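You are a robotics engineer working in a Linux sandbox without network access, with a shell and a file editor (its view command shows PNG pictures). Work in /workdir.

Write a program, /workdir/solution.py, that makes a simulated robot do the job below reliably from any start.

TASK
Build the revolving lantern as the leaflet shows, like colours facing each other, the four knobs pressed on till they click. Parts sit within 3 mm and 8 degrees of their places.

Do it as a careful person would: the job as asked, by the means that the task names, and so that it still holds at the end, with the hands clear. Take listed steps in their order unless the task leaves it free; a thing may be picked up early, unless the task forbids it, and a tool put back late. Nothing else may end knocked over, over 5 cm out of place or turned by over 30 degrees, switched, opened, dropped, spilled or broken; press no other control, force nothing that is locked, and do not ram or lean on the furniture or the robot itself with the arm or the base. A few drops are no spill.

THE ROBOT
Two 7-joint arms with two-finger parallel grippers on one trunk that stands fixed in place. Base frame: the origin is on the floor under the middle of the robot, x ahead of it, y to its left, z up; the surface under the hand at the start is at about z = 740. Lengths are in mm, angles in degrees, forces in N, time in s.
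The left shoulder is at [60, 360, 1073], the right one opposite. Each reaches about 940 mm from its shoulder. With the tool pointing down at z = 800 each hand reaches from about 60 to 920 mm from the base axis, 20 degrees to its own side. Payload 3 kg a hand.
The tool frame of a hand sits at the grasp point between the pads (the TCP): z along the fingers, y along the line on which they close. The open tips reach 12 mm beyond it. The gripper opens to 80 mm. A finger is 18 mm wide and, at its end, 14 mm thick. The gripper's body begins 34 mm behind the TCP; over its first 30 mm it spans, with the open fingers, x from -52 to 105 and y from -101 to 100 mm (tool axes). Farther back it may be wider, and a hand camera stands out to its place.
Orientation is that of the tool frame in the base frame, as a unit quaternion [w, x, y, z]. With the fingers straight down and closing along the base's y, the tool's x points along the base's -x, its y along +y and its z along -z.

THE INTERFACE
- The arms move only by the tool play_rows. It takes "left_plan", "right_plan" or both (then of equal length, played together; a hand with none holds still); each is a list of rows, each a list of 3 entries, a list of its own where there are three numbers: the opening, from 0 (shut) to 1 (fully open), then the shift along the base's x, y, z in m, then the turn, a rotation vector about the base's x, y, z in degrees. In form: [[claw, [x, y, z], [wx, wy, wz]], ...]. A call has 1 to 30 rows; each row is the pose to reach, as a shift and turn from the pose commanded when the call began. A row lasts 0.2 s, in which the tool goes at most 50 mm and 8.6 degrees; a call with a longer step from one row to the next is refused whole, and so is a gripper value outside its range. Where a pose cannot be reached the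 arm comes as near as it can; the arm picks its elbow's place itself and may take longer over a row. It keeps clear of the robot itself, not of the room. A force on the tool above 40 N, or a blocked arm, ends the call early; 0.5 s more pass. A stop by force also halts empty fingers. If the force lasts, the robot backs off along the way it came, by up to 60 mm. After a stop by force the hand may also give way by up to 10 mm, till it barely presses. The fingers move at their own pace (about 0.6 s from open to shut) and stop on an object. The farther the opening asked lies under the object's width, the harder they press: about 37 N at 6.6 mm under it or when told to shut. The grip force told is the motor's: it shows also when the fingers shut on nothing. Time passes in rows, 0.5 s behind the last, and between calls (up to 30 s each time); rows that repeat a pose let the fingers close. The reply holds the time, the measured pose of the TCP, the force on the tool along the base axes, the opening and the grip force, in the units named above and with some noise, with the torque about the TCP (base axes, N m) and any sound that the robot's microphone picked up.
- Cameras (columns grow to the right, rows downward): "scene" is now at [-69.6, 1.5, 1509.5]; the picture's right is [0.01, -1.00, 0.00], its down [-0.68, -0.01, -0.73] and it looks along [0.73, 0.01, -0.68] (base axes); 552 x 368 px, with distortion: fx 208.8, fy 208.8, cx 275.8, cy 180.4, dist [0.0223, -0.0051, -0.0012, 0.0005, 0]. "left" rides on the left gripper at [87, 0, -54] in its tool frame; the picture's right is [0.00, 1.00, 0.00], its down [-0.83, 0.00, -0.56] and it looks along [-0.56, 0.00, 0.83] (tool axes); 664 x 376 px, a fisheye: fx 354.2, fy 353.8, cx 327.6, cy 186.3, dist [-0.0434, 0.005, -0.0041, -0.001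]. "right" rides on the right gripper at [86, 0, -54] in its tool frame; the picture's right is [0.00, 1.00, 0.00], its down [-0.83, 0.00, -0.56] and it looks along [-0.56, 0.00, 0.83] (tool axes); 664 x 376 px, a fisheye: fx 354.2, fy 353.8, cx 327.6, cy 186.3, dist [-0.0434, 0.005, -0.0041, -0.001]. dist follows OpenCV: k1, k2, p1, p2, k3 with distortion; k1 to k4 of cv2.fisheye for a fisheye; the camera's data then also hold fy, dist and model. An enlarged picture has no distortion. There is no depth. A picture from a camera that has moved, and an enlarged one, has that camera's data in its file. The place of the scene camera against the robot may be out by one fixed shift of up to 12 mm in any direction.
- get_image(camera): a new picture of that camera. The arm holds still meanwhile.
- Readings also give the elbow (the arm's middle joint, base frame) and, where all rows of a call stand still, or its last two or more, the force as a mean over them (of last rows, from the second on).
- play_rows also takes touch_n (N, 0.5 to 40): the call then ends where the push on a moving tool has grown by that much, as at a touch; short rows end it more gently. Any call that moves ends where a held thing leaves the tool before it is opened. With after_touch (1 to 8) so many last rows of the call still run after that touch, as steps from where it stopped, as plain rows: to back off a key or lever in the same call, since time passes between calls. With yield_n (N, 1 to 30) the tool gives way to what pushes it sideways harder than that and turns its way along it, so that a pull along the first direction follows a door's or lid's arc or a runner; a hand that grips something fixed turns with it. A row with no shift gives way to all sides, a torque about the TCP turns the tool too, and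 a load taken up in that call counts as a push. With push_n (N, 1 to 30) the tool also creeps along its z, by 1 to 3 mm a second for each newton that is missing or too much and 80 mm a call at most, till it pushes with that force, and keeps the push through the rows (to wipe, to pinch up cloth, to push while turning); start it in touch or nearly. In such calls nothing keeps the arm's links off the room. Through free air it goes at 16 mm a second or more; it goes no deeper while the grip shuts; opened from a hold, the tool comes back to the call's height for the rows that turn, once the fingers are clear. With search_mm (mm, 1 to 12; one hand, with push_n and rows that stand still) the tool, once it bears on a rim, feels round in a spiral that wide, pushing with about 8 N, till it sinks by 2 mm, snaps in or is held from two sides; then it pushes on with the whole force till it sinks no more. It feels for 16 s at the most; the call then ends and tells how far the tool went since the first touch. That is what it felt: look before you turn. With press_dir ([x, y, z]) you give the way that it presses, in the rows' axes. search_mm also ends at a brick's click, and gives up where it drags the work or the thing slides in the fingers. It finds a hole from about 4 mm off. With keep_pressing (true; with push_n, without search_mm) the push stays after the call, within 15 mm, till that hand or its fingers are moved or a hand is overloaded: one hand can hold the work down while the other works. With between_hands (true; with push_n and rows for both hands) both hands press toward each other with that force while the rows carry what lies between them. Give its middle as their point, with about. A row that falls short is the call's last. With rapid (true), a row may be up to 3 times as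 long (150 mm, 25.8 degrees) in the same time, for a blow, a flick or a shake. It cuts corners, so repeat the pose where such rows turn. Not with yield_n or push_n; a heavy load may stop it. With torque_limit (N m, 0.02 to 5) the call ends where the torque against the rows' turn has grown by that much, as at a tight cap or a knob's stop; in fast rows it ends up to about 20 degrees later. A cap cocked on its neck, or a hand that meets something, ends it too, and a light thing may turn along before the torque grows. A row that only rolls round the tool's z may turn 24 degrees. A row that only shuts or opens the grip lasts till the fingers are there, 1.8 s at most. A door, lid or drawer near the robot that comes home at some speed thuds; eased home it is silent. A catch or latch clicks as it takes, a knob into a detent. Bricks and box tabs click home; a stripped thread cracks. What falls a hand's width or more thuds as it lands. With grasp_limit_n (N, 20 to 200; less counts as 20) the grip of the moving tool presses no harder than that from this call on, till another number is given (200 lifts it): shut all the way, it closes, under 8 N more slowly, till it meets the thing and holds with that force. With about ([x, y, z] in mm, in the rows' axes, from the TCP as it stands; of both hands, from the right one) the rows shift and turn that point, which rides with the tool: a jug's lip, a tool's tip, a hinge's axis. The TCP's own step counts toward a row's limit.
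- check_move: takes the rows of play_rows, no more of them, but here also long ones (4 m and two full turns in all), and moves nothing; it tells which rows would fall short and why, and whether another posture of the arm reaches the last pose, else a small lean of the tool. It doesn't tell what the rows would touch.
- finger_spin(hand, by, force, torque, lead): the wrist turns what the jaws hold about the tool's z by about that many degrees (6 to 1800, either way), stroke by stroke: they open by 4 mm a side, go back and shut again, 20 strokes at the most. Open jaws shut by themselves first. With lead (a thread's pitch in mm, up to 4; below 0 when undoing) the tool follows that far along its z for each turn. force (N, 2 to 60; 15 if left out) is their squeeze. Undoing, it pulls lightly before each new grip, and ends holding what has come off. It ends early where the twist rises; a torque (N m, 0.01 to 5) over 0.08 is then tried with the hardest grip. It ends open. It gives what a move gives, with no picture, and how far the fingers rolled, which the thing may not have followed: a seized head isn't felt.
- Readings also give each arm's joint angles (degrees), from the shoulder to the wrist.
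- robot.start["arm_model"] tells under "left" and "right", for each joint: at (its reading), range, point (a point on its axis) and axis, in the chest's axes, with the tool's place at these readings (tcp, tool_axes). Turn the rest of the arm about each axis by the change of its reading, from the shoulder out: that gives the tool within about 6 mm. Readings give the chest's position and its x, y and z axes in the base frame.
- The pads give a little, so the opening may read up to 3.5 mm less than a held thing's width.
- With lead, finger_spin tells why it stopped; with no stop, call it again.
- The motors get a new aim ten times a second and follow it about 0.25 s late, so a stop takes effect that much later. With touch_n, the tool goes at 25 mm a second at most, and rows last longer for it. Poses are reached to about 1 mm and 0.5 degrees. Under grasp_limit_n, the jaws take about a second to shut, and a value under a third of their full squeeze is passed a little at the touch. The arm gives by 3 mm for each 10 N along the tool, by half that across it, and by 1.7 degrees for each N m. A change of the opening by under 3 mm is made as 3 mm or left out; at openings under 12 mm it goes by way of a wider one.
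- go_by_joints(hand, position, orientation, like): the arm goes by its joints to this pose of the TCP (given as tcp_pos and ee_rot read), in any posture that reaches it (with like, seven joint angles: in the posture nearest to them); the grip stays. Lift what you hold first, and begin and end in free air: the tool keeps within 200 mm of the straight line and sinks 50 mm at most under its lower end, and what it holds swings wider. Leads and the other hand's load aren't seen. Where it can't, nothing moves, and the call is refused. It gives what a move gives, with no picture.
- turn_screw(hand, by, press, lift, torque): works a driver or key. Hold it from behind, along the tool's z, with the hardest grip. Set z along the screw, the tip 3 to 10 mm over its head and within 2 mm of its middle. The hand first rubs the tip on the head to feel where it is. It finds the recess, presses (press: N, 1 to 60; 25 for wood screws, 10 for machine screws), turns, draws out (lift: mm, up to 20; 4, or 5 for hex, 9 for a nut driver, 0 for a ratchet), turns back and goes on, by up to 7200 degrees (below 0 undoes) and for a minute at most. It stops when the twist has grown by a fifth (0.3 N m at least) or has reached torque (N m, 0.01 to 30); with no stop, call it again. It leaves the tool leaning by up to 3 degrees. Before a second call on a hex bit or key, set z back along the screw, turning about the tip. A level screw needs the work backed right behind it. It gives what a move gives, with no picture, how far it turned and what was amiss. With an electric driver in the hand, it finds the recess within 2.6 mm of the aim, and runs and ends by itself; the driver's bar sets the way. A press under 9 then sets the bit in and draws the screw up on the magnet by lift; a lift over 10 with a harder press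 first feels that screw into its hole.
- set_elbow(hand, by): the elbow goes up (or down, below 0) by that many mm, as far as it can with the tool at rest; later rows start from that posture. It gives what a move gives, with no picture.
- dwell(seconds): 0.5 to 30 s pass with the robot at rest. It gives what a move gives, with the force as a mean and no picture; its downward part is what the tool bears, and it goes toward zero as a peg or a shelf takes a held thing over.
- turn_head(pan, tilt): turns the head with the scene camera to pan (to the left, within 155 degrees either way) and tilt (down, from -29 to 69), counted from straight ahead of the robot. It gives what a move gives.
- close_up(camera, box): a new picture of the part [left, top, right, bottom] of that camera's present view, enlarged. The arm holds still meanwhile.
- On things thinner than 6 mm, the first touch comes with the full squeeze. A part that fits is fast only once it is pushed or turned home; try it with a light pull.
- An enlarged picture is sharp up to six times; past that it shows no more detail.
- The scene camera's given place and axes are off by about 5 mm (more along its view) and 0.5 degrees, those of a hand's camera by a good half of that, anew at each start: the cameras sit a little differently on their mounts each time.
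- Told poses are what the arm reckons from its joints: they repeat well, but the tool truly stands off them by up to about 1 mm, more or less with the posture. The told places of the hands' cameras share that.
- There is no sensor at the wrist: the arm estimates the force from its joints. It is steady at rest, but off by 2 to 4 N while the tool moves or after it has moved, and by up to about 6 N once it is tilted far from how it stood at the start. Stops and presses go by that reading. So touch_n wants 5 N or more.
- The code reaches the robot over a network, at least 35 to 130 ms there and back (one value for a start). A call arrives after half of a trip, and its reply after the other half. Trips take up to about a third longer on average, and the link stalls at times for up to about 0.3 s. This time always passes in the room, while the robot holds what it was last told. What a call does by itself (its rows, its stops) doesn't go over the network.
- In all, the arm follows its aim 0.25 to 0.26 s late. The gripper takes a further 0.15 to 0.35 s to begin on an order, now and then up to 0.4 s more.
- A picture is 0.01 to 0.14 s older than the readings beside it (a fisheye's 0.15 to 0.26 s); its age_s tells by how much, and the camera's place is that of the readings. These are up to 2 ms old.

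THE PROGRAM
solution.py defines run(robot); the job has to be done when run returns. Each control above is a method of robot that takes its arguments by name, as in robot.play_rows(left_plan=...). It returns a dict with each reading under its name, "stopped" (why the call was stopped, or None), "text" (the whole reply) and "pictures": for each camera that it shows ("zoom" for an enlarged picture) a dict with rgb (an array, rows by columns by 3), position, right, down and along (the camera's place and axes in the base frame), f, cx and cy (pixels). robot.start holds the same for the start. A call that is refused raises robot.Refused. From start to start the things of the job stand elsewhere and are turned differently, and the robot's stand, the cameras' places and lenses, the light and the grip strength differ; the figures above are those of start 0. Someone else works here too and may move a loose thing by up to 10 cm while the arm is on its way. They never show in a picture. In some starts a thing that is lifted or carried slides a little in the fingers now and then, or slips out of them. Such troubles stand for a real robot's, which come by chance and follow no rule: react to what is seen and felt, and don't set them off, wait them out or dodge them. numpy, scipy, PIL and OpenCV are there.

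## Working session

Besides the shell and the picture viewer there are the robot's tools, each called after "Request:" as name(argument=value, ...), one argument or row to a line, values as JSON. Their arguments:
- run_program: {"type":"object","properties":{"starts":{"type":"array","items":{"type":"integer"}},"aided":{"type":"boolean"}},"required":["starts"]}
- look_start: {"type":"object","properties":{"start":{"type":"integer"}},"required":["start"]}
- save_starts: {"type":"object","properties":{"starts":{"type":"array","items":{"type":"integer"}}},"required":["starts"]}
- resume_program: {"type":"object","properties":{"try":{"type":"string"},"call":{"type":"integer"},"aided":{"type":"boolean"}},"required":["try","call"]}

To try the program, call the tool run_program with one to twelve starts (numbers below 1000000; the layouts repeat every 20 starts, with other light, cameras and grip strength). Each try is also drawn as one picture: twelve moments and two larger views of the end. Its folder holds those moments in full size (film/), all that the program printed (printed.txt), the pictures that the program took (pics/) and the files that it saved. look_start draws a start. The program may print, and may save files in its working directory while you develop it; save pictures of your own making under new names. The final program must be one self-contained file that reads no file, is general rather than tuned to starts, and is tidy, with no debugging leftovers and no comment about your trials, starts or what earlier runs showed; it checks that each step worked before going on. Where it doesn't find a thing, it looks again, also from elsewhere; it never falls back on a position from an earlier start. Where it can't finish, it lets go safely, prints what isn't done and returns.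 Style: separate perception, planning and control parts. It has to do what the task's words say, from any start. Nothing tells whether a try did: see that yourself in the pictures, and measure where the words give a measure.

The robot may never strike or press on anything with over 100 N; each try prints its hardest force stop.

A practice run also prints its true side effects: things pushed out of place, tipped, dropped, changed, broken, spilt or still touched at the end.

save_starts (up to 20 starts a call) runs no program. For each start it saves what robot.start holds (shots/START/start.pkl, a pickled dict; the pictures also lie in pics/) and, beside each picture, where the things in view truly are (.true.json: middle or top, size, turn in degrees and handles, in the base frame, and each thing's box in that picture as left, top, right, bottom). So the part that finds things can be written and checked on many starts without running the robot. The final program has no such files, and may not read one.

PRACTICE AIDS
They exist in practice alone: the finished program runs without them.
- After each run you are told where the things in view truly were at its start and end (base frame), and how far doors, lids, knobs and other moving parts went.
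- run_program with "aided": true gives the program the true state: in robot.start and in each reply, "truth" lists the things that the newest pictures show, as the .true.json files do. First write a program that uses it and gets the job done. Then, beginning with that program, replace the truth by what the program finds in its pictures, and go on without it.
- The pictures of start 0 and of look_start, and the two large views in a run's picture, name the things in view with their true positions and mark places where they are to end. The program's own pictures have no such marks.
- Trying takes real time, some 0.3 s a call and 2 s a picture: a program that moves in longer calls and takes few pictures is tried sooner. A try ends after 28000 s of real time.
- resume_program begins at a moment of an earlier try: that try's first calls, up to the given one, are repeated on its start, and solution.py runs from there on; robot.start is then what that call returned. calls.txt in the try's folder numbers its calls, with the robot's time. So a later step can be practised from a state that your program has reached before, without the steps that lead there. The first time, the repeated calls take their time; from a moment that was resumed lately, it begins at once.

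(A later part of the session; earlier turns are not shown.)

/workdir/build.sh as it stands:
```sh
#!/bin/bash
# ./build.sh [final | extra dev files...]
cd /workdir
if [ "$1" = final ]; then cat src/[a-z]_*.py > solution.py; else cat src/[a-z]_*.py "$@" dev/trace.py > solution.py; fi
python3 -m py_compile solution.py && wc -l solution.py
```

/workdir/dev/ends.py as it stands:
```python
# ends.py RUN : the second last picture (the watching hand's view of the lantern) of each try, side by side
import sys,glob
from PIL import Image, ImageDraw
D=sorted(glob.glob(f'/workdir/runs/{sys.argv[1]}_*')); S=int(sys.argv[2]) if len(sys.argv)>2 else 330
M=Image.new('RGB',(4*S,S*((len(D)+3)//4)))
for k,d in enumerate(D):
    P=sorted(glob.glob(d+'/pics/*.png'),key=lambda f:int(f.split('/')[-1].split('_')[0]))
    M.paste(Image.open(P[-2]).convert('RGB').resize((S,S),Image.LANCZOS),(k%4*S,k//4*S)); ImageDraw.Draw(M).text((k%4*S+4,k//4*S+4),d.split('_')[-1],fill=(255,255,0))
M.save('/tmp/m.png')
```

```bash
cd /workdir; grep -n "WHY" -B3 -A4 runs/042_start118/log.txt | grep -A4 -B3 "passed its limit" | cut -c1-220; grep -n "left the tool" -B2 runs/042_start118/log.txt | cut -c1-200
```

```text
337-   #270 L n8 c0.40 (0.0 0.0 -152.1) touch=7.0 > (787.5 60.0 777.2) w31.9 F(1 1 -0) || q(13 66 14 61 -9 50 -47) t716
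338-   #271 L n2 c0.00 (0.0 0.0 0.0) grasp=200.0 > (788.1 60.6 776.4) w22.0 F(1 3 -2) || q(12 66 15 61 -9 49 -48) t717
339-   #272 L n22 c0.00 (-116.8 -26.4 0) > (733.3 47.4 775.8) w22.0 F(-3 2 -1) STOP || q(12 56 15 80 -9 40 -44) t720
340:   WHY stopped in row 12 (left hand): the force on the tool passed its limit at 40 N (the readings are from after the stop); the commande
341-   #273 L n1 c0.40 (0.0 0.0 0.0) > (734.3 47.9 776.0) w31.9 F(1 0 -2) || q(12 56 15 80 -9 40 -44) t721
342-   #274 L n11 c0.40 (0.0 0.0 152.8) > (733.9 47.7 928.9) w31.9 F(0 0 -1) || q(10 42 18 82 -7 52 -44) t724
343-   F89 lantern [275, 276] sup 0.87 d (0.5 -1.1 0.0 0.0 0 0.2) [733.8 46.3 740.0|19.4 t0.0] || sd (0.11 0.09 0.00 0.00 0.00 0.09)
344-   F90 lantern [275] sup 0.71 d (0.1 0.3 0.6 0.0 0 0.0) [733.8 46.6 740.6|19.4 t0.0] || sd (0.52 0.39 0.36 0.09 0.10 0.09)
420-  insert left [-0.0 36.0 22.0|-45.0 t0.0]
421-   #322 L n16 c0.00 (78.4 -273.5 166.1) > (654.0 114.5 964.2) w11.3 F(-0 1 -1) STOP heard: thud || q(14 21 9 108 -4 48 5) t812
422:   WHY stopped in row 12 (left hand): the held thing left the tool; the commanded pose is now the measured one
--
553-  insert left [0.0 0.0 67.5|-75.0 t0.0]
554-   #410 L n16 c0.00 (-32.5 -271.2 166.3) > (713.3 294.8 959.8) w0.0 F(-1 2 -0) STOP || q(3 25 3 100 -2 54 6) t980
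555:   WHY stopped in row 5 (left hand): the held thing left the tool; the commanded pose is now the measured one
--
625-  #457 L n2 c0.00 (0.0 0.0 0.0) grasp=200.0 > (835.9 306.4 868.9) w20.0 F(-1 3 1) || q(10 46 -7 86 10 28 -8) t1075
626-  #458 L n8 c0.00 (-0.2 -0.1 70.0) > (836.1 306.4 922.5) w0.0 F(0 2 -2) STOP || q(10 41 -7 87 9 32 -8) t1077
627:  WHY stopped in row 6 (left hand): the held thing left the tool; the commanded pose is now the measured one
--
660-  #483 L n2 c0.00 (0.0 0.0 0.0) grasp=200.0 > (836.3 306.9 869.2) w20.0 F(-0 1 0) || q(2 46 2 86 -2 28 -1) t1132
661-  #484 L n8 c0.00 (-0.2 0 70.0) > (836.1 307.1 914.8) w0.0 F(-0 1 -2) STOP || q(2 42 2 86 -1 32 -1) t1134
662:  WHY stopped in row 6 (left hand): the held thing left the tool; the commanded pose is now the measured one
```

```bash
cd /workdir && ./build.sh final && awk 'length>120' solution.py | wc -l && grep -nE "open\(['\"]|pickle|truth|log\(|TODO|start ?[0-9]+|run [0-9]+" solution.py; grep -n "print(" solution.py; cp solution.py keep/final_043.py
```

```text
2751 solution.py
0
528:                     0.06 * np.log(total)], -1)
1640:    relief, now = Relief(bench.bodies(without=part)), footprint(*part.body)
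1641:    others = [footprint(*thing.body) for thing in [bench.base] + bench.fixtures + bench.at_rest()
1656:    base, others = footprint(*bench.base.body), [footprint(*body) for body in bench.surroundings(part)]
1659:        outline = footprint(part.kind.mesh, shifted(part.at, shift))
1666:    shifts = [shift for shift in shifts if footprint(*part.body)[:, 0].min() + shift[0] > 500]
1675:    on_rack = any(gap_between(footprint(*part.body), footprint(*rack.body)) < -4 for rack in bench.fixtures)
1684:    outline = footprint(*part.body)
1685:    gaps = {other: gap_between(footprint(*other.body), outline) for other in bench.at_rest()
1806:def footprint(mesh, at):
1820:    corners = np.concatenate([footprint(BASE.mesh, blend(start, end, share)) for share in (0, 0.5, 1)])
1878:    outlines = {thing: footprint(*thing.body) for thing in bench.fixtures + bench.at_rest()}
1879:    gaps_now = {thing: gap_between(footprint(*bench.base.body), outline) for thing, outline in outlines.items()}
1884:            swept, final = swept_by_base(now, site), footprint(BASE.mesh, site)
1911:        return min(gap_between(footprint(BASE.mesh, site), footprint(*part.body)), 90)
1955:    outlines = [footprint(*body) for body in bench.bodies(part)] + list(keep_out)
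1959:        outline = footprint(part.kind.mesh, spot)
2724:            print("Setback:", setback)
2734:            print("Not done:", "; ".join(self.left_to_do()))
2736:            print(f"The lantern is built; {sum(arm.clicks for arm in self.arms.values())} clicks were heard.")
```

Request:
run_program(
  starts=[122,125,126,129,131,132,134,136,137,138,141,148],
)

```text
start 122: the program ran to its end; ended at 914 s after 495 calls; force stops 0; side effects: none; picture: runs/043_start122/film.png
truly, at the start (base frame, mm): lantern base middle [741.0, 18.0, 824.0], turned -112.0 degrees; lantern post middle [841.0, 472.0, 814.0], turned -75.0 degrees; lantern panel middle [862.0, -174.0, 808.0], turned -12.0 degrees; lantern post middle [855.0, 420.0, 814.0], turned -75.0 degrees; lantern panel middle [851.0, -225.0, 808.0], turned -12.0 degrees; lantern post middle [869.0, 368.0, 814.0], turned -75.0 degrees; lantern panel middle [842.0, -268.0, 808.0], turned -12.0 degrees; lantern post middle [883.0, 316.0, 814.0], turned -75.0 degrees; lantern panel middle [831.0, -318.0, 808.0], turned -12.0 degrees; tea light middle [573.0, 186.0, 757.0], turned -112.0 degrees; tea light middle [615.0, 296.0, 757.0], turned -113.0 degrees; lantern spindle middle [897.0, 263.0, 798.0], turned -75.0 degrees; shadow wheel middle [718.0, 282.0, 771.0], turned -83.0 degrees; lantern top middle [643.0, -249.0, 762.0], turned -109.0 degrees; lantern knob middle [575.0, 122.0, 751.0], turned -78.0 degrees; lantern knob middle [625.0, 202.0, 751.0], turned -103.0 degrees
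truly, at the end (base frame, mm): lantern base middle [754.0, -3.0, 824.0], turned -110.0 degrees; lantern post middle [671.0, -42.0, 824.0], turned -107.0 degrees; lantern panel middle [814.0, -25.0, 825.0], turned 71.0 degrees; lantern post middle [715.0, 80.0, 824.0], turned -108.0 degrees; lantern panel middle [775.0, 59.0, 825.0], turned -20.0 degrees; lantern post middle [793.0, -86.0, 824.0], turned -110.0 degrees; lantern panel middle [692.0, 20.0, 825.0], turned 70.0 degrees; lantern post middle [837.0, 36.0, 824.0], turned -112.0 degrees; lantern panel middle [732.0, -64.0, 825.0], turned -20.0 degrees; tea light middle [742.0, -37.0, 779.0], turned 138.0 degrees; tea light middle [765.0, 31.0, 779.0], turned -42.0 degrees; lantern spindle middle [754.0, -3.0, 808.0], turned -140.0 degrees; shadow wheel middle [754.0, -3.0, 838.0], turned -28.0 degrees; lantern top middle [754.0, -3.0, 908.0], turned -110.0 degrees; lantern knob middle [715.0, 80.0, 907.0], turned -82.0 degrees; lantern knob middle [671.0, -42.0, 907.0], turned -92.0 degrees
The lantern is built; 4 clicks were heard.

start 125: the program ran to its end; ended at 1070 s after 571 calls; force stops 0; side effects: none; picture: runs/043_start125/film.png
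truly, at the start (base frame, mm): lantern base middle [793.0, 68.0, 824.0], turned -76.0 degrees; lantern post middle [820.0, 469.0, 814.0], turned -76.0 degrees; lantern panel middle [810.0, -106.0, 808.0], turned 31.0 degrees; lantern post middle [834.0, 417.0, 814.0], turned -76.0 degrees; lantern panel middle [836.0, -150.0, 808.0], turned 31.0 degrees; lantern post middle [847.0, 365.0, 814.0], turned -76.0 degrees; lantern panel middle [859.0, -188.0, 808.0], turned 31.0 degrees; lantern post middle [861.0, 312.0, 814.0], turned -76.0 degrees; lantern panel middle [885.0, -232.0, 808.0], turned 31.0 degrees; tea light middle [610.0, 269.0, 757.0], turned -129.0 degrees; tea light middle [613.0, 379.0, 757.0], turned -70.0 degrees; lantern spindle middle [874.0, 260.0, 798.0], turned -76.0 degrees; shadow wheel middle [721.0, 299.0, 771.0], turned -87.0 degrees; lantern top middle [639.0, -197.0, 762.0], turned -103.0 degrees; lantern knob middle [596.0, 145.0, 751.0], turned -88.0 degrees; lantern knob middle [559.0, 143.0, 751.0], turned -102.0 degrees
truly, at the end (base frame, mm): lantern base middle [688.0, 42.0, 824.0], turned -87.0 degrees; lantern post middle [626.0, -26.0, 824.0], turned -85.0 degrees; lantern panel middle [753.0, 44.0, 825.0], turned 92.0 degrees; lantern post middle [620.0, 104.0, 824.0], turned 2.0 degrees; lantern panel middle [686.0, 106.0, 825.0], turned 2.0 degrees; lantern post middle [756.0, -21.0, 824.0], turned -88.0 degrees; lantern panel middle [623.0, 40.0, 825.0], turned 92.0 degrees; lantern post middle [751.0, 109.0, 824.0], turned -178.0 degrees; lantern panel middle [691.0, -23.0, 825.0], turned 2.0 degrees; tea light middle [689.0, 6.0, 779.0], turned 144.0 degrees; tea light middle [687.0, 77.0, 779.0], turned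 23.0 degrees; lantern spindle middle [688.0, 41.0, 808.0], turned -121.0 degrees; shadow wheel middle [688.0, 42.0, 838.0], turned -85.0 degrees; lantern top middle [689.0, 41.0, 908.0], turned -87.0 degrees; lantern knob middle [620.0, 104.0, 907.0], turned -39.0 degrees; lantern knob middle [626.0, -26.0, 907.0], turned -101.0 degrees
The lantern is built; 4 clicks were heard.

start 126: the program ran to its end; ended at 920 s after 528 calls; force stops 0; side effects: none; picture: runs/043_start126/film.png
truly, at the start (base frame, mm): lantern base middle [721.0, 20.0, 824.0], turned -99.0 degrees; lantern post middle [846.0, 456.0, 814.0], turned -84.0 degrees; lantern panel middle [815.0, -183.0, 808.0], turned 19.0 degrees; lantern post middle [852.0, 402.0, 814.0], turned -84.0 degrees; lantern panel middle [832.0, -232.0, 808.0], turned 19.0 degrees; lantern post middle [857.0, 349.0, 814.0], turned -84.0 degrees; lantern panel middle [846.0, -274.0, 808.0], turned 19.0 degrees; lantern post middle [863.0, 295.0, 814.0], turned -84.0 degrees; lantern panel middle [863.0, -322.0, 808.0], turned 19.0 degrees; tea light middle [601.0, 255.0, 757.0], turned -101.0 degrees; tea light middle [640.0, 379.0, 757.0], turned -63.0 degrees; lantern spindle middle [869.0, 241.0, 798.0], turned -84.0 degrees; shadow wheel middle [745.0, 264.0, 771.0], turned -105.0 degrees; lantern top middle [632.0, -233.0, 762.0], turned -102.0 degrees; lantern knob middle [681.0, 155.0, 751.0], turned -76.0 degrees; lantern knob middle [603.0, 182.0, 751.0], turned -69.0 degrees
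truly, at the end (base frame, mm): lantern base middle [721.0, 20.0, 824.0], turned -99.0 degrees; lantern post middle [647.0, -34.0, 824.0], turned -99.0 degrees; lantern panel middle [786.0, 10.0, 825.0], turned 81.0 degrees; lantern post middle [667.0, 94.0, 824.0], turned -98.0 degrees; lantern panel middle [731.0, 84.0, 825.0], turned -9.0 degrees; lantern post middle [776.0, -54.0, 824.0], turned -100.0 degrees; lantern panel middle [658.0, 31.0, 825.0], turned 81.0 degrees; lantern post middle [795.0, 74.0, 824.0], turned 171.0 degrees; lantern panel middle [712.0, -44.0, 825.0], turned -9.0 degrees; tea light middle [716.0, -16.0, 779.0], turned 161.0 degrees; tea light middle [727.0, 56.0, 779.0], turned 19.0 degrees; lantern spindle middle [721.0, 20.0, 808.0], turned -144.0 degrees; shadow wheel middle [721.0, 20.0, 838.0], turned -99.0 degrees; lantern top middle [721.0, 21.0, 908.0], turned -98.0 degrees; lantern knob middle [795.0, 75.0, 907.0], turned 20.0 degrees; lantern knob middle [667.0, 94.0, 907.0], turned -62.0 degrees
The lantern is built; 4 clicks were heard.

start 129: the program ran to its end; ended at 1103 s after 584 calls; force stops 0; side effects: none; picture: runs/043_start129/film.png
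truly, at the start (base frame, mm): lantern base middle [781.0, 27.0, 824.0], turned -72.0 degrees; lantern post middle [815.0, 448.0, 814.0], turned -75.0 degrees; lantern panel middle [859.0, -132.0, 808.0], turned -11.0 degrees; lantern post middle [829.0, 396.0, 814.0], turned -75.0 degrees; lantern panel middle [849.0, -182.0, 808.0], turned -11.0 degrees; lantern post middle [843.0, 344.0, 814.0], turned -75.0 degrees; lantern panel middle [840.0, -226.0, 808.0], turned -11.0 degrees; lantern post middle [857.0, 292.0, 814.0], turned -75.0 degrees; lantern panel middle [830.0, -276.0, 808.0], turned -11.0 degrees; tea light middle [580.0, 257.0, 757.0], turned -76.0 degrees; tea light middle [638.0, 378.0, 757.0], turned -72.0 degrees; lantern spindle middle [871.0, 240.0, 798.0], turned -75.0 degrees; shadow wheel middle [711.0, 246.0, 771.0], turned -100.0 degrees; lantern top middle [658.0, -230.0, 762.0], turned -96.0 degrees; lantern knob middle [635.0, 197.0, 751.0], turned -113.0 degrees; lantern knob middle [630.0, -42.0, 751.0], turned -90.0 degrees
truly, at the end (base frame, mm): lantern base middle [640.0, 33.0, 824.0], turned -60.0 degrees; lantern post middle [616.0, -56.0, 824.0], turned -62.0 degrees; lantern panel middle [696.0, 65.0, 825.0], turned 120.0 degrees; lantern post middle [551.0, 56.0, 824.0], turned 28.0 degrees; lantern panel middle [607.0, 89.0, 825.0], turned 30.0 degrees; lantern post middle [729.0, 9.0, 824.0], turned -59.0 degrees; lantern panel middle [582.0, 1.0, 825.0], turned 120.0 degrees; lantern post middle [663.0, 121.0, 824.0], turned -151.0 degrees; lantern panel middle [673.0, -24.0, 825.0], turned 30.0 degrees; tea light middle [658.0, 1.0, 779.0], turned -137.0 degrees; tea light middle [622.0, 63.0, 779.0], turned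 45.0 degrees; lantern spindle middle [640.0, 33.0, 808.0], turned -93.0 degrees; shadow wheel middle [640.0, 33.0, 838.0], turned -56.0 degrees; lantern top middle [640.0, 33.0, 908.0], turned 120.0 degrees; lantern knob middle [663.0, 122.0, 907.0], turned -67.0 degrees; lantern knob middle [616.0, -56.0, 907.0], turned -136.0 degrees
The lantern is built; 4 clicks were heard.

start 131: the program ran to its end; ended at 942 s after 537 calls; force stops 0; side effects: none; picture: runs/043_start131/film.png
truly, at the start (base frame, mm): lantern base middle [740.0, 22.0, 824.0], turned -126.0 degrees; lantern post middle [850.0, 432.0, 814.0], turned -93.0 degrees; lantern panel middle [829.0, -148.0, 808.0], turned 9.0 degrees; lantern post middle [847.0, 378.0, 814.0], turned -93.0 degrees; lantern panel middle [837.0, -199.0, 808.0], turned 9.0 degrees; lantern post middle [844.0, 324.0, 814.0], turned -93.0 degrees; lantern panel middle [844.0, -243.0, 808.0], turned 9.0 degrees; lantern post middle [841.0, 270.0, 814.0], turned -93.0 degrees; lantern panel middle [853.0, -294.0, 808.0], turned 9.0 degrees; tea light middle [631.0, 250.0, 757.0], turned -121.0 degrees; tea light middle [597.0, 348.0, 757.0], turned -56.0 degrees; lantern spindle middle [838.0, 216.0, 798.0], turned -93.0 degrees; shadow wheel middle [747.0, 246.0, 771.0], turned -93.0 degrees; lantern top middle [643.0, -214.0, 762.0], turned -76.0 degrees; lantern knob middle [603.0, 174.0, 751.0], turned -85.0 degrees; lantern knob middle [567.0, 107.0, 751.0], turned -52.0 degrees
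truly, at the end (base frame, mm): lantern base middle [716.0, 9.0, 824.0], turned -128.0 degrees; lantern post middle [625.0, -2.0, 824.0], turned -125.0 degrees; lantern panel middle [767.0, -31.0, 825.0], turned 52.0 degrees; lantern post middle [705.0, 100.0, 824.0], turned -128.0 degrees; lantern panel middle [757.0, 60.0, 825.0], turned -38.0 degrees; lantern post middle [727.0, -82.0, 824.0], turned -129.0 degrees; lantern panel middle [665.0, 50.0, 825.0], turned 52.0 degrees; lantern post middle [807.0, 20.0, 824.0], turned -127.0 degrees; lantern panel middle [677.0, -42.0, 825.0], turned -38.0 degrees; tea light middle [694.0, -19.0, 779.0], turned 110.0 degrees; tea light middle [738.0, 37.0, 779.0], turned -4.0 degrees; lantern spindle middle [716.0, 9.0, 808.0], turned -83.0 degrees; shadow wheel middle [716.0, 9.0, 838.0], turned -56.0 degrees; lantern top middle [717.0, 9.0, 908.0], turned 52.0 degrees; lantern knob middle [705.0, 100.0, 907.0], turned -77.0 degrees; lantern knob middle [625.0, -2.0, 907.0], turned -47.0 degrees
The lantern is built; 4 clicks were heard.

start 132: the program ran to its end; ended at 1057 s after 577 calls; force stops 0; side effects: none; picture: runs/043_start132/film.png
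truly, at the start (base frame, mm): lantern base middle [795.0, 64.0, 824.0], turned -103.0 degrees; lantern post middle [867.0, 462.0, 814.0], turned -103.0 degrees; lantern panel middle [806.0, -87.0, 808.0], turned 4.0 degrees; lantern post middle [855.0, 409.0, 814.0], turned -103.0 degrees; lantern panel middle [810.0, -138.0, 808.0], turned 4.0 degrees; lantern post middle [843.0, 356.0, 814.0], turned -103.0 degrees; lantern panel middle [813.0, -183.0, 808.0], turned 4.0 degrees; lantern post middle [831.0, 304.0, 814.0], turned -103.0 degrees; lantern panel middle [817.0, -234.0, 808.0], turned 4.0 degrees; tea light middle [587.0, 127.0, 757.0], turned -58.0 degrees; tea light middle [624.0, 277.0, 757.0], turned -62.0 degrees; lantern spindle middle [819.0, 251.0, 798.0], turned -103.0 degrees; shadow wheel middle [716.0, 238.0, 771.0], turned -86.0 degrees; lantern top middle [658.0, -265.0, 762.0], turned -89.0 degrees; lantern knob middle [655.0, 85.0, 751.0], turned -77.0 degrees; lantern knob middle [653.0, 3.0, 751.0], turned -104.0 degrees
truly, at the end (base frame, mm): lantern base middle [719.0, 66.0, 824.0], turned -105.0 degrees; lantern post middle [639.0, 20.0, 824.0], turned -106.0 degrees; lantern panel middle [656.0, 83.0, 825.0], turned -106.0 degrees; lantern post middle [673.0, 146.0, 824.0], turned 166.0 degrees; lantern panel middle [736.0, 130.0, 825.0], turned -16.0 degrees; lantern post middle [764.0, -14.0, 824.0], turned -105.0 degrees; lantern panel middle [781.0, 50.0, 825.0], turned 75.0 degrees; lantern post middle [798.0, 112.0, 824.0], turned -106.0 degrees; lantern panel middle [701.0, 3.0, 825.0], turned -15.0 degrees; tea light middle [710.0, 32.0, 779.0], turned -116.0 degrees; tea light middle [729.0, 101.0, 779.0],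 turned 13.0 degrees; lantern spindle middle [719.0, 66.0, 808.0], turned -151.0 degrees; shadow wheel middle [719.0, 66.0, 838.0], turned -175.0 degrees; lantern top middle [718.0, 67.0, 908.0], turned 75.0 degrees; lantern knob middle [799.0, 111.0, 907.0], turned -93.0 degrees; lantern knob middle [673.0, 146.0, 907.0], turned -104.0 degrees
Setback: the tea light is not where it stood
The lantern is built; 4 clicks were heard.

start 134: the program ran to its end; ended at 1129 s after 618 calls; force stops 0; side effects: none; picture: runs/043_start134/film.png
truly, at the start (base frame, mm): lantern base middle [767.0, 14.0, 824.0], turned -75.0 degrees; lantern post middle [835.0, 482.0, 814.0], turned -73.0 degrees; lantern panel middle [851.0, -167.0, 808.0], turned -1.0 degrees; lantern post middle [850.0, 430.0, 814.0], turned -73.0 degrees; lantern panel middle [850.0, -218.0, 808.0], turned -1.0 degrees; lantern post middle [866.0, 378.0, 814.0], turned -73.0 degrees; lantern panel middle [850.0, -263.0, 808.0], turned -1.0 degrees; lantern post middle [881.0, 326.0, 814.0], turned -73.0 degrees; lantern panel middle [849.0, -314.0, 808.0], turned -1.0 degrees; tea light middle [589.0, 200.0, 757.0], turned -64.0 degrees; tea light middle [602.0, 358.0, 757.0], turned -89.0 degrees; lantern spindle middle [896.0, 275.0, 798.0], turned -73.0 degrees; shadow wheel middle [737.0, 232.0, 771.0], turned -98.0 degrees; lantern top middle [663.0, -245.0, 762.0], turned -67.0 degrees; lantern knob middle [641.0, 190.0, 751.0], turned -108.0 degrees; lantern knob middle [573.0, 104.0, 751.0], turned -69.0 degrees
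truly, at the end (base frame, mm): lantern base middle [702.0, -9.0, 824.0], turned -77.0 degrees; lantern post middle [653.0, -88.0, 824.0], turned -78.0 degrees; lantern panel middle [766.0, 6.0, 825.0], turned 103.0 degrees; lantern post middle [624.0, 39.0, 824.0], turned 15.0 degrees; lantern panel middle [688.0, 54.0, 825.0], turned 13.0 degrees; lantern post middle [780.0, -58.0, 824.0], turned -76.0 degrees; lantern panel middle [638.0, -23.0, 825.0], turned 103.0 degrees; lantern post middle [750.0, 69.0, 824.0], turned -165.0 degrees; lantern panel middle [717.0, -73.0, 825.0], turned 13.0 degrees; tea light middle [711.0, -44.0, 779.0], turned -140.0 degrees; tea light middle [694.0, 25.0, 779.0], turned 18.0 degrees; lantern spindle middle [702.0, -10.0, 808.0], turned -106.0 degrees; shadow wheel middle [703.0, -9.0, 838.0], turned -85.0 degrees; lantern top middle [703.0, -10.0, 908.0], turned 103.0 degrees; lantern knob middle [750.0, 69.0, 907.0], turned -93.0 degrees; lantern knob middle [624.0, 39.0, 907.0], turned -41.0 degrees
Setback: the left hand met something on its way down
Setback: the left hand met something on its way down
The lantern is built; 4 clicks were heard.

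start 136: the program ran to its end; ended at 968 s after 541 calls; force stops 0; side effects: none; picture: runs/043_start136/film.png
truly, at the start (base frame, mm): lantern base middle [798.0, 51.0, 824.0], turned -117.0 degrees; lantern post middle [846.0, 496.0, 814.0], turned -89.0 degrees; lantern panel middle [866.0, -165.0, 808.0], turned -16.0 degrees; lantern post middle [847.0, 442.0, 814.0], turned -89.0 degrees; lantern panel middle [851.0, -214.0, 808.0], turned -16.0 degrees; lantern post middle [848.0, 388.0, 814.0], turned -89.0 degrees; lantern panel middle [839.0, -257.0, 808.0], turned -16.0 degrees; lantern post middle [849.0, 334.0, 814.0], turned -89.0 degrees; lantern panel middle [824.0, -306.0, 808.0], turned -16.0 degrees; tea light middle [604.0, 250.0, 757.0], turned -106.0 degrees; tea light middle [731.0, 374.0, 757.0], turned -70.0 degrees; lantern spindle middle [850.0, 280.0, 798.0], turned -89.0 degrees; shadow wheel middle [732.0, 261.0, 771.0], turned -97.0 degrees; lantern top middle [641.0, -230.0, 762.0], turned -79.0 degrees; lantern knob middle [611.0, 194.0, 751.0], turned -60.0 degrees; lantern knob middle [556.0, -13.0, 751.0], turned -92.0 degrees
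truly, at the end (base frame, mm): lantern base middle [723.0, 32.0, 824.0], turned -107.0 degrees; lantern post middle [642.0, -11.0, 824.0], turned -105.0 degrees; lantern panel middle [785.0, 13.0, 825.0], turned 73.0 degrees; lantern post middle [680.0, 113.0, 824.0], turned -105.0 degrees; lantern panel middle [742.0, 95.0, 825.0], turned -17.0 degrees; lantern post middle [766.0, -49.0, 824.0], turned -106.0 degrees; lantern panel middle [661.0, 52.0, 825.0], turned 73.0 degrees; lantern post middle [804.0, 75.0, 824.0], turned -107.0 degrees; lantern panel middle [704.0, -30.0, 825.0], turned -17.0 degrees; tea light middle [713.0, -2.0, 779.0], turned 147.0 degrees; shadow wheel middle [724.0, 32.0, 838.0], turned -39.0 degrees; lantern top middle [724.0, 33.0, 908.0], turned 73.0 degrees; lantern knob middle [804.0, 75.0, 907.0], turned -46.0 degrees; lantern knob middle [680.0, 113.0, 907.0], turned -94.0 degrees; lantern knob middle [766.0, -49.0, 907.0], turned -108.0 degrees; lantern knob middle [642.0, -11.0, 907.0], turned -121.0 degrees
Setback: the knob is not where it stood
The lantern is built; 4 clicks were heard.

start 137: the program ran to its end; ended at 1267 s after 586 calls; force stops 0; side effects: none; picture: runs/043_start137/film.png
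truly, at the start (base frame, mm): lantern base middle [753.0, 12.0, 824.0], turned -96.0 degrees; lantern post middle [848.0, 417.0, 814.0], turned -76.0 degrees; lantern panel middle [830.0, -163.0, 808.0], turned 11.0 degrees; lantern post middle [861.0, 364.0, 814.0], turned -76.0 degrees; lantern panel middle [840.0, -213.0, 808.0], turned 11.0 degrees; lantern post middle [875.0, 312.0, 814.0], turned -76.0 degrees; lantern panel middle [849.0, -257.0, 808.0], turned 11.0 degrees; lantern post middle [888.0, 259.0, 814.0], turned -76.0 degrees; lantern panel middle [859.0, -308.0, 808.0], turned 11.0 degrees; tea light middle [622.0, 202.0, 757.0], turned -62.0 degrees; tea light middle [640.0, 293.0, 757.0], turned -118.0 degrees; lantern spindle middle [901.0, 207.0, 798.0], turned -76.0 degrees; shadow wheel middle [756.0, 287.0, 771.0], turned -89.0 degrees; lantern top middle [642.0, -246.0, 762.0], turned -112.0 degrees; lantern knob middle [661.0, 151.0, 751.0], turned -64.0 degrees; lantern knob middle [619.0, 67.0, 751.0], turned -102.0 degrees
truly, at the end (base frame, mm): lantern base middle [715.0, 20.0, 824.0], turned -90.0 degrees; lantern post middle [651.0, -45.0, 824.0], turned -91.0 degrees; lantern panel middle [651.0, 20.0, 825.0], turned -90.0 degrees; lantern post middle [650.0, 84.0, 824.0], turned -91.0 degrees; lantern panel middle [902.0, -222.0, 769.0], turned 11.0 degrees; lantern post middle [780.0, -45.0, 824.0], turned -92.0 degrees; lantern panel middle [781.0, 19.0, 825.0], turned 90.0 degrees; lantern post middle [780.0, 85.0, 824.0], turned -89.0 degrees; lantern panel middle [715.0, 84.0, 825.0], turned 0.0 degrees; tea light middle [715.0, -16.0, 779.0], turned -151.0 degrees; tea light middle [716.0, 55.0, 779.0], turned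 -28.0 degrees; shadow wheel middle [716.0, 20.0, 838.0], turned -74.0 degrees; lantern top middle [642.0, -246.0, 762.0], turned -112.0 degrees; lantern knob middle [658.0, 162.0, 751.0], turned -65.0 degrees; lantern knob middle [581.0, 134.0, 751.0], turned -102.0 degrees; lantern knob middle [580.0, -100.0, 751.0], turned -103.0 degrees
Setback: the knob is not where it stood
Setback: the yellow panel slipped out of the right hand
Setback: the yellow panel cannot be stood on a free spot
Setback: the yellow panel cannot be stood on a free spot
Setback: the yellow panel cannot be stood on a free spot
Setback: the yellow panel cannot be stood on a free spot
Setback: the yellow panel cannot be stood on a free spot
Setback: the yellow panel cannot be stood on a free spot
Setback: the yellow panel cannot be stood on a free spot
Setback: the yellow panel cannot be stood on a free spot
Setback: the yellow panel cannot be stood on a free spot
Setback: the yellow panel cannot be stood on a free spot
Not done: put in a yellow panel; put in a top; put in a knob; put in a knob; put in a knob; put in a knob

start 138: the program ran to its end; ended at 1264 s after 641 calls; force stops 0; side effects: none; picture: runs/043_start138/film.png
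truly, at the start (base frame, mm): lantern base middle [789.0, 60.0, 824.0], turned -71.0 degrees; lantern post middle [855.0, 467.0, 814.0], turned -96.0 degrees; lantern panel middle [904.0, -162.0, 808.0], turned -27.0 degrees; lantern post middle [849.0, 414.0, 814.0], turned -96.0 degrees; lantern panel middle [881.0, -208.0, 808.0], turned -27.0 degrees; lantern post middle [843.0, 360.0, 814.0], turned -96.0 degrees; lantern panel middle [861.0, -248.0, 808.0], turned -27.0 degrees; lantern post middle [838.0, 306.0, 814.0], turned -96.0 degrees; lantern panel middle [838.0, -294.0, 808.0], turned -27.0 degrees; tea light middle [610.0, 266.0, 757.0], turned -104.0 degrees; tea light middle [592.0, 330.0, 757.0], turned -112.0 degrees; lantern spindle middle [832.0, 252.0, 798.0], turned -96.0 degrees; shadow wheel middle [715.0, 294.0, 771.0], turned -58.0 degrees; lantern top middle [689.0, -202.0, 762.0], turned -90.0 degrees; lantern knob middle [575.0, 197.0, 751.0], turned -104.0 degrees; lantern knob middle [594.0, 98.0, 751.0], turned -90.0 degrees
truly, at the end (base frame, mm): lantern base middle [718.0, 5.0, 824.0], turned -107.0 degrees; lantern post middle [637.0, -38.0, 824.0], turned -107.0 degrees; lantern panel middle [657.0, 24.0, 825.0], turned 73.0 degrees; lantern post middle [676.0, 86.0, 824.0], turned -107.0 degrees; lantern panel middle [738.0, 68.0, 825.0], turned -17.0 degrees; lantern post middle [761.0, -76.0, 824.0], turned 162.0 degrees; lantern panel middle [781.0, -14.0, 825.0], turned 73.0 degrees; lantern post middle [800.0, 48.0, 824.0], turned -108.0 degrees; lantern panel middle [699.0, -56.0, 825.0], turned -17.0 degrees; tea light middle [707.0, -29.0, 779.0], turned 164.0 degrees; tea light middle [729.0, 39.0, 779.0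], turned -39.0 degrees; lantern spindle middle [719.0, 5.0, 808.0], turned -152.0 degrees; shadow wheel middle [719.0, 4.0, 838.0], turned -61.0 degrees; lantern top middle [718.0, 6.0, 908.0], turned 73.0 degrees; lantern knob middle [637.0, -38.0, 907.0], turned -93.0 degrees; lantern knob middle [676.0, 86.0, 907.0], turned -93.0 degrees
Setback: the knob slipped out of the left hand
Setback: the lantern is not where it stood
The lantern is built; 4 clicks were heard.

start 141: the program ran to its end; ended at 974 s after 556 calls; force stops 0; side effects: none; picture: runs/043_start141/film.png
truly, at the start (base frame, mm): lantern base middle [721.0, 43.0, 824.0], turned -85.0 degrees; lantern post middle [851.0, 455.0, 814.0], turned -84.0 degrees; lantern panel middle [874.0, -198.0, 808.0], turned -30.0 degrees; lantern post middle [857.0, 401.0, 814.0], turned -84.0 degrees; lantern panel middle [848.0, -243.0, 808.0], turned -30.0 degrees; lantern post middle [863.0, 347.0, 814.0], turned -84.0 degrees; lantern panel middle [826.0, -282.0, 808.0], turned -30.0 degrees; lantern post middle [869.0, 294.0, 814.0], turned -84.0 degrees; lantern panel middle [800.0, -326.0, 808.0], turned -30.0 degrees; tea light middle [631.0, 203.0, 757.0], turned -89.0 degrees; tea light middle [619.0, 293.0, 757.0], turned -83.0 degrees; lantern spindle middle [875.0, 240.0, 798.0], turned -84.0 degrees; shadow wheel middle [721.0, 248.0, 771.0], turned -99.0 degrees; lantern top middle [644.0, -218.0, 762.0], turned -97.0 degrees; lantern knob middle [563.0, 157.0, 751.0], turned -97.0 degrees; lantern knob middle [576.0, 84.0, 751.0], turned -80.0 degrees
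truly, at the end (base frame, mm): lantern base middle [695.0, 42.0, 824.0], turned -84.0 degrees; lantern post middle [637.0, -29.0, 824.0], turned -84.0 degrees; lantern panel middle [760.0, 49.0, 825.0], turned 96.0 degrees; lantern post middle [624.0, 100.0, 824.0], turned -83.0 degrees; lantern panel middle [689.0, 107.0, 825.0], turned 6.0 degrees; lantern post middle [766.0, -16.0, 824.0], turned -81.0 degrees; lantern panel middle [631.0, 37.0, 825.0], turned 96.0 degrees; lantern post middle [753.0, 114.0, 824.0], turned -175.0 degrees; lantern panel middle [703.0, -23.0, 825.0], turned 6.0 degrees; tea light middle [699.0, 6.0, 779.0], turned 157.0 degrees; tea light middle [692.0, 77.0, 779.0], turned 13.0 degrees; shadow wheel middle [695.0, 43.0, 838.0], turned -93.0 degrees; lantern top middle [696.0, 43.0, 908.0], turned -84.0 degrees; lantern knob middle [753.0, 114.0, 907.0], turned -105.0 degrees; lantern knob middle [623.0, 100.0, 907.0], turned -90.0 degrees; lantern knob middle [766.0, -16.0, 907.0], turned -73.0 degrees
The lantern is built; 4 clicks were heard.

start 148: the program ran to its end; ended at 1844 s after 961 calls; force stops 0; side effects: none; picture: runs/043_start148/film.png
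truly, at the start (base frame, mm): lantern base middle [754.0, 80.0, 824.0], turned -84.0 degrees; lantern post middle [844.0, 497.0, 814.0], turned -90.0 degrees; lantern panel middle [891.0, -95.0, 808.0], turned -25.0 degrees; lantern post middle [844.0, 443.0, 814.0], turned -90.0 degrees; lantern panel middle [868.0, -142.0, 808.0], turned -25.0 degrees; lantern post middle [843.0, 389.0, 814.0], turned -90.0 degrees; lantern panel middle [849.0, -182.0, 808.0], turned -25.0 degrees; lantern post middle [843.0, 335.0, 814.0], turned -90.0 degrees; lantern panel middle [827.0, -229.0, 808.0], turned -25.0 degrees; tea light middle [667.0, 253.0, 757.0], turned -99.0 degrees; tea light middle [594.0, 325.0, 757.0], turned -84.0 degrees; lantern spindle middle [843.0, 281.0, 798.0], turned -90.0 degrees; shadow wheel middle [750.0, 249.0, 771.0], turned -85.0 degrees; lantern top middle [659.0, -171.0, 762.0], turned -79.0 degrees; lantern knob middle [586.0, 196.0, 751.0], turned -72.0 degrees; lantern knob middle [623.0, 122.0, 751.0], turned -107.0 degrees
truly, at the end (base frame, mm): lantern base middle [658.0, 69.0, 824.0], turned -87.0 degrees; lantern post middle [597.0, 1.0, 824.0], turned -88.0 degrees; lantern panel middle [593.0, 67.0, 825.0], turned 93.0 degrees; lantern post middle [590.0, 131.0, 824.0], turned -88.0 degrees; lantern panel middle [654.0, 135.0, 825.0], turned 4.0 degrees; lantern post middle [727.0, 8.0, 824.0], turned -88.0 degrees; lantern panel middle [723.0, 73.0, 825.0], turned 93.0 degrees; lantern post middle [720.0, 138.0, 824.0], turned -180.0 degrees; lantern panel middle [661.0, 4.0, 825.0], turned 3.0 degrees; tea light middle [660.0, 34.0, 779.0], turned 174.0 degrees; tea light middle [656.0, 105.0, 779.0], turned 11.0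 degrees; lantern spindle middle [658.0, 70.0, 808.0], turned -132.0 degrees; shadow wheel middle [659.0, 70.0, 838.0], turned -83.0 degrees; lantern top middle [658.0, 70.0, 908.0], turned 93.0 degrees; lantern knob middle [720.0, 138.0, 907.0], turned -23.0 degrees; lantern knob middle [726.0, 8.0, 907.0], turned -135.0 degrees
Setback: the knob slipped out of the right hand
Setback: the top slipped out of the right hand
Setback: the knob would not go in
Setback: the knob would not go in
Setback: the knob is not where it stood
The lantern is built; 4 clicks were heard.
```

```bash
cd /workdir && python3 dev/ends.py 043
```

```text
(no output)
```

View /tmp/m.png

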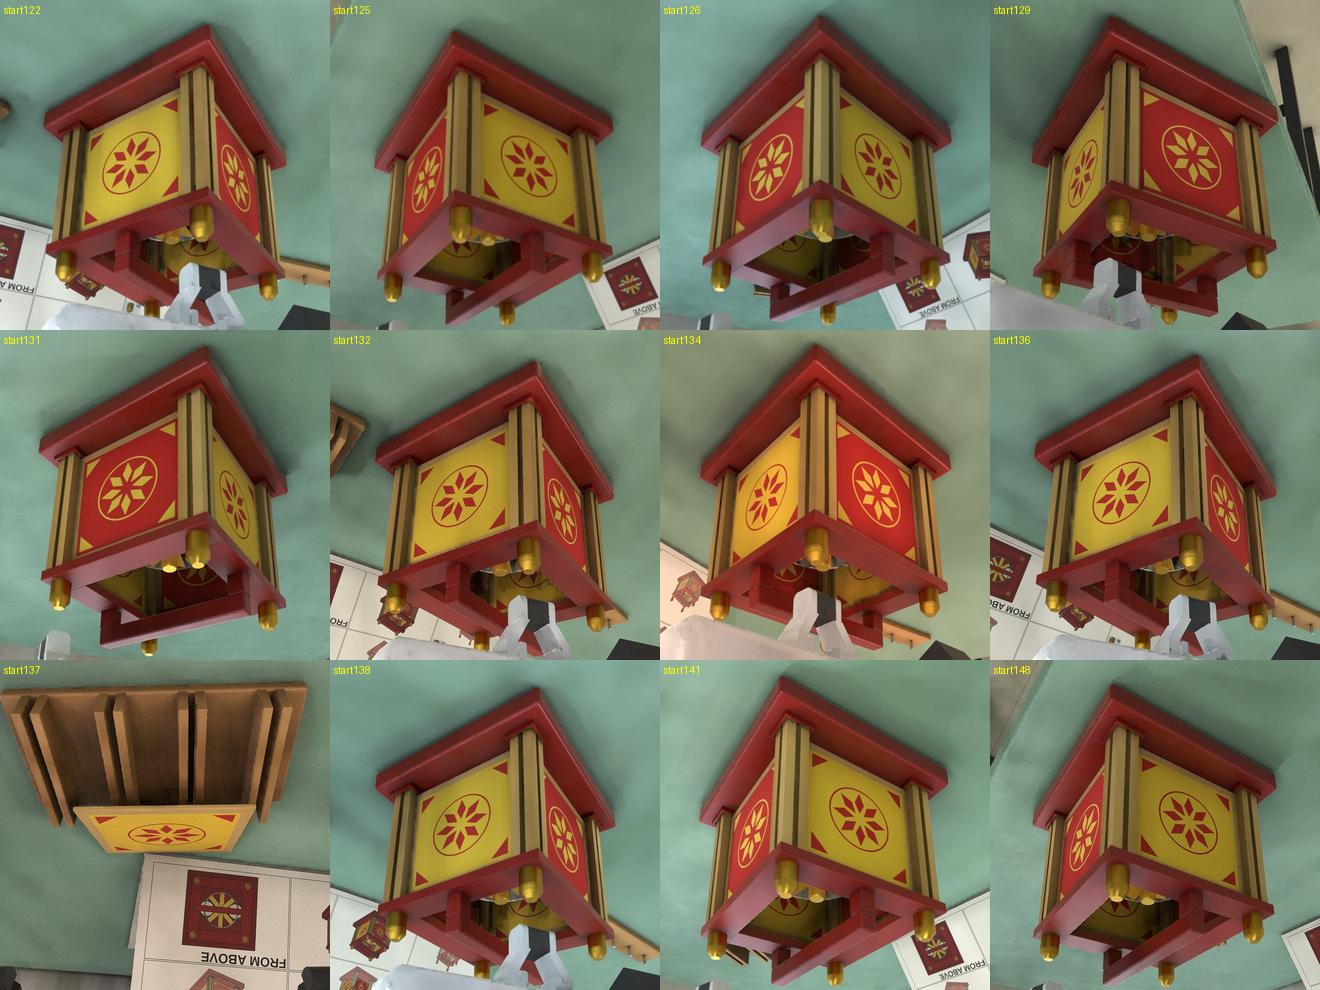

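```bash
cd /workdir && cat > /tmp/chk.py <<'E'
import numpy as np
# b base, p post, n panel, l light, s spindle, w wheel, t top, k knob: x y z yaw
D={122:"b754 -3 824 -110;p671 -42 824 -107;n814 -25 825 71;p715 80 824 -108;n775 59 825 -20;p793 -86 824 -110;n692 20 825 70;p837 36 824 -112;n732 -64 825 -20;l742 -37 779 0;l765 31 779 0;s754 -3 808 0;w754 -3 838 0;t754 -3 908 -110;k715 80 907 0;k671 -42 907 0",
125:"b688 42 824 -87;p626 -26 824 -85;n753 44 825 92;p620 104 824 2;n686 106 825 2;p756 -21 824 -88;n623 40 825 92;p751 109 824 -178;n691 -23 825 2;l689 6 779 0;l687 77 779 0;s688 41 808 0;w688 42 838 0;t689 41 908 -87;k620 104 907 0;k626 -26 907 0",
126:"b721 20 824 -99;p647 -34 824 -99;n786 10 825 81;p667 94 824 -98;n731 84 825 -9;p776 -54 824 -100;n658 31 825 81;p795 74 824 171;n712 -44 825 -9;l716 -16 779 0;l727 56 779 0;s721 20 808 0;w721 20 838 0;t721 21 908 -98;k795 75 907 0;k667 94 907 0",
129:"b640 33 824 -60;p616 -56 824 -62;n696 65 825 120;p551 56 824 28;n607 89 825 30;p729 9 824 -59;n582 1 825 120;p663 121 824 -151;n673 -24 825 30;l658 1 779 0;l622 63 779 0;s640 33 808 0;w640 33 838 0;t640 33 908 120;k663 122 907 0;k616 -56 907 0",
131:"b716 9 824 -128;p625 -2 824 -125;n767 -31 825 52;p705 100 824 -128;n757 60 825 -38;p727 -82 824 -129;n665 50 825 52;p807 20 824 -127;n677 -42 825 -38;l694 -19 779 0;l738 37 779 0;s716 9 808 0;w716 9 838 0;t717 9 908 52;k705 100 907 0;k625 -2 907 0",
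132:"b719 66 824 -105;p639 20 824 -106;n656 83 825 -106;p673 146 824 166;n736 130 825 -16;p764 -14 824 -105;n781 50 825 75;p798 112 824 -106;n701 3 825 -15;l710 32 779 0;l729 101 779 0;s719 66 808 0;w719 66 838 0;t718 67 908 75;k799 111 907 0;k673 146 907 0",
134:"b702 -9 824 -77;p653 -88 824 -78;n766 6 825 103;p624 39 824 15;n688 54 825 13;p780 -58 824 -76;n638 -23 825 103;p750 69 824 -165;n717 -73 825 13;l711 -44 779 0;l694 25 779 0;s702 -10 808 0;w703 -9 838 0;t703 -10 908 103;k750 69 907 0;k624 39 907 0",
136:"b723 32 824 -107;p642 -11 824 -105;n785 13 825 73;p680 113 824 -105;n742 95 825 -17;p766 -49 824 -106;n661 52 825 73;p804 75 824 -107;n704 -30 825 -17;l713 -2 779 0;w724 32 838 0;t724 33 908 73;k804 75 907 0;k680 113 907 0;k766 -49 907 0;k642 -11 907 0",
138:"b718 5 824 -107;p637 -38 824 -107;n657 24 825 73;p676 86 824 -107;n738 68 825 -17;p761 -76 824 162;n781 -14 825 73;p800 48 824 -108;n699 -56 825 -17;l707 -29 779 0;l729 39 779 0;s719 5 808 0;w719 4 838 0;t718 6 908 73;k637 -38 907 0;k676 86 907 0",
141:"b695 42 824 -84;p637 -29 824 -84;n760 49 825 96;p624 100 824 -83;n689 107 825 6;p766 -16 824 -81;n631 37 825 96;p753 114 824 -175;n703 -23 825 6;l699 6 779 0;l692 77 779 0;w695 43 838 0;t696 43 908 -84;k753 114 907 0;k623 100 907 0;k766 -16 907 0",
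148:"b658 69 824 -87;p597 1 824 -88;n593 67 825 93;p590 131 824 -88;n654 135 825 4;p727 8 824 -88;n723 73 825 93;p720 138 824 -180;n661 4 825 3;l660 34 779 0;l656 105 779 0;s658 70 808 0;w659 70 838 0;t658 70 908 93;k720 138 907 0;k726 8 907 0"}
C=[(i*65,j*65) for i in(1,-1) for j in(1,-1)]
S=dict(p=(C,824,90),k=(C,907,0),n=([(65,0),(-65,0),(0,65),(0,-65)],825,90),l=([(36,0),(-36,0)],779,0),s=([(0,0)],808,0),w=([(0,0)],838,0),t=([(0,0)],908,180))
for s,t in D.items():
    I=[(x[0],np.array(x[1:].split(),float)) for x in t.split(';')]; b=I[0][1]; a=np.radians(b[3]); R=np.array([[np.cos(a),-np.sin(a)],[np.sin(a),np.cos(a)]]); d=[];y=[]
    for k,v in I[1:]:
        seats,z,per=S[k]; d.append(np.hypot(min(np.linalg.norm((v[:2]-b[:2])@R-q) for q in seats),v[2]-z))
        if per:y.append(abs((v[3]-b[3]+per/2)%per-per/2))
    print(s,'worst %.1f mm %.0f deg'%(max(d),max(y)))
E
python3 /tmp/chk.py; cmp solution.py keep/final_043.py && cmp solution.py runs/043_start148/solution.py && echo "solution.py is the version that was run"
```

```text
122 worst 1.5 mm 3 deg
125 worst 2.0 mm 2 deg
126 worst 1.5 mm 1 deg
129 worst 1.8 mm 2 deg
131 worst 1.0 mm 3 deg
132 worst 1.4 mm 1 deg
134 worst 1.4 mm 2 deg
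136 worst 1.4 mm 2 deg
138 worst 1.4 mm 1 deg
141 worst 1.9 mm 3 deg
148 worst 1.4 mm 3 deg
solution.py is the version that was run
```

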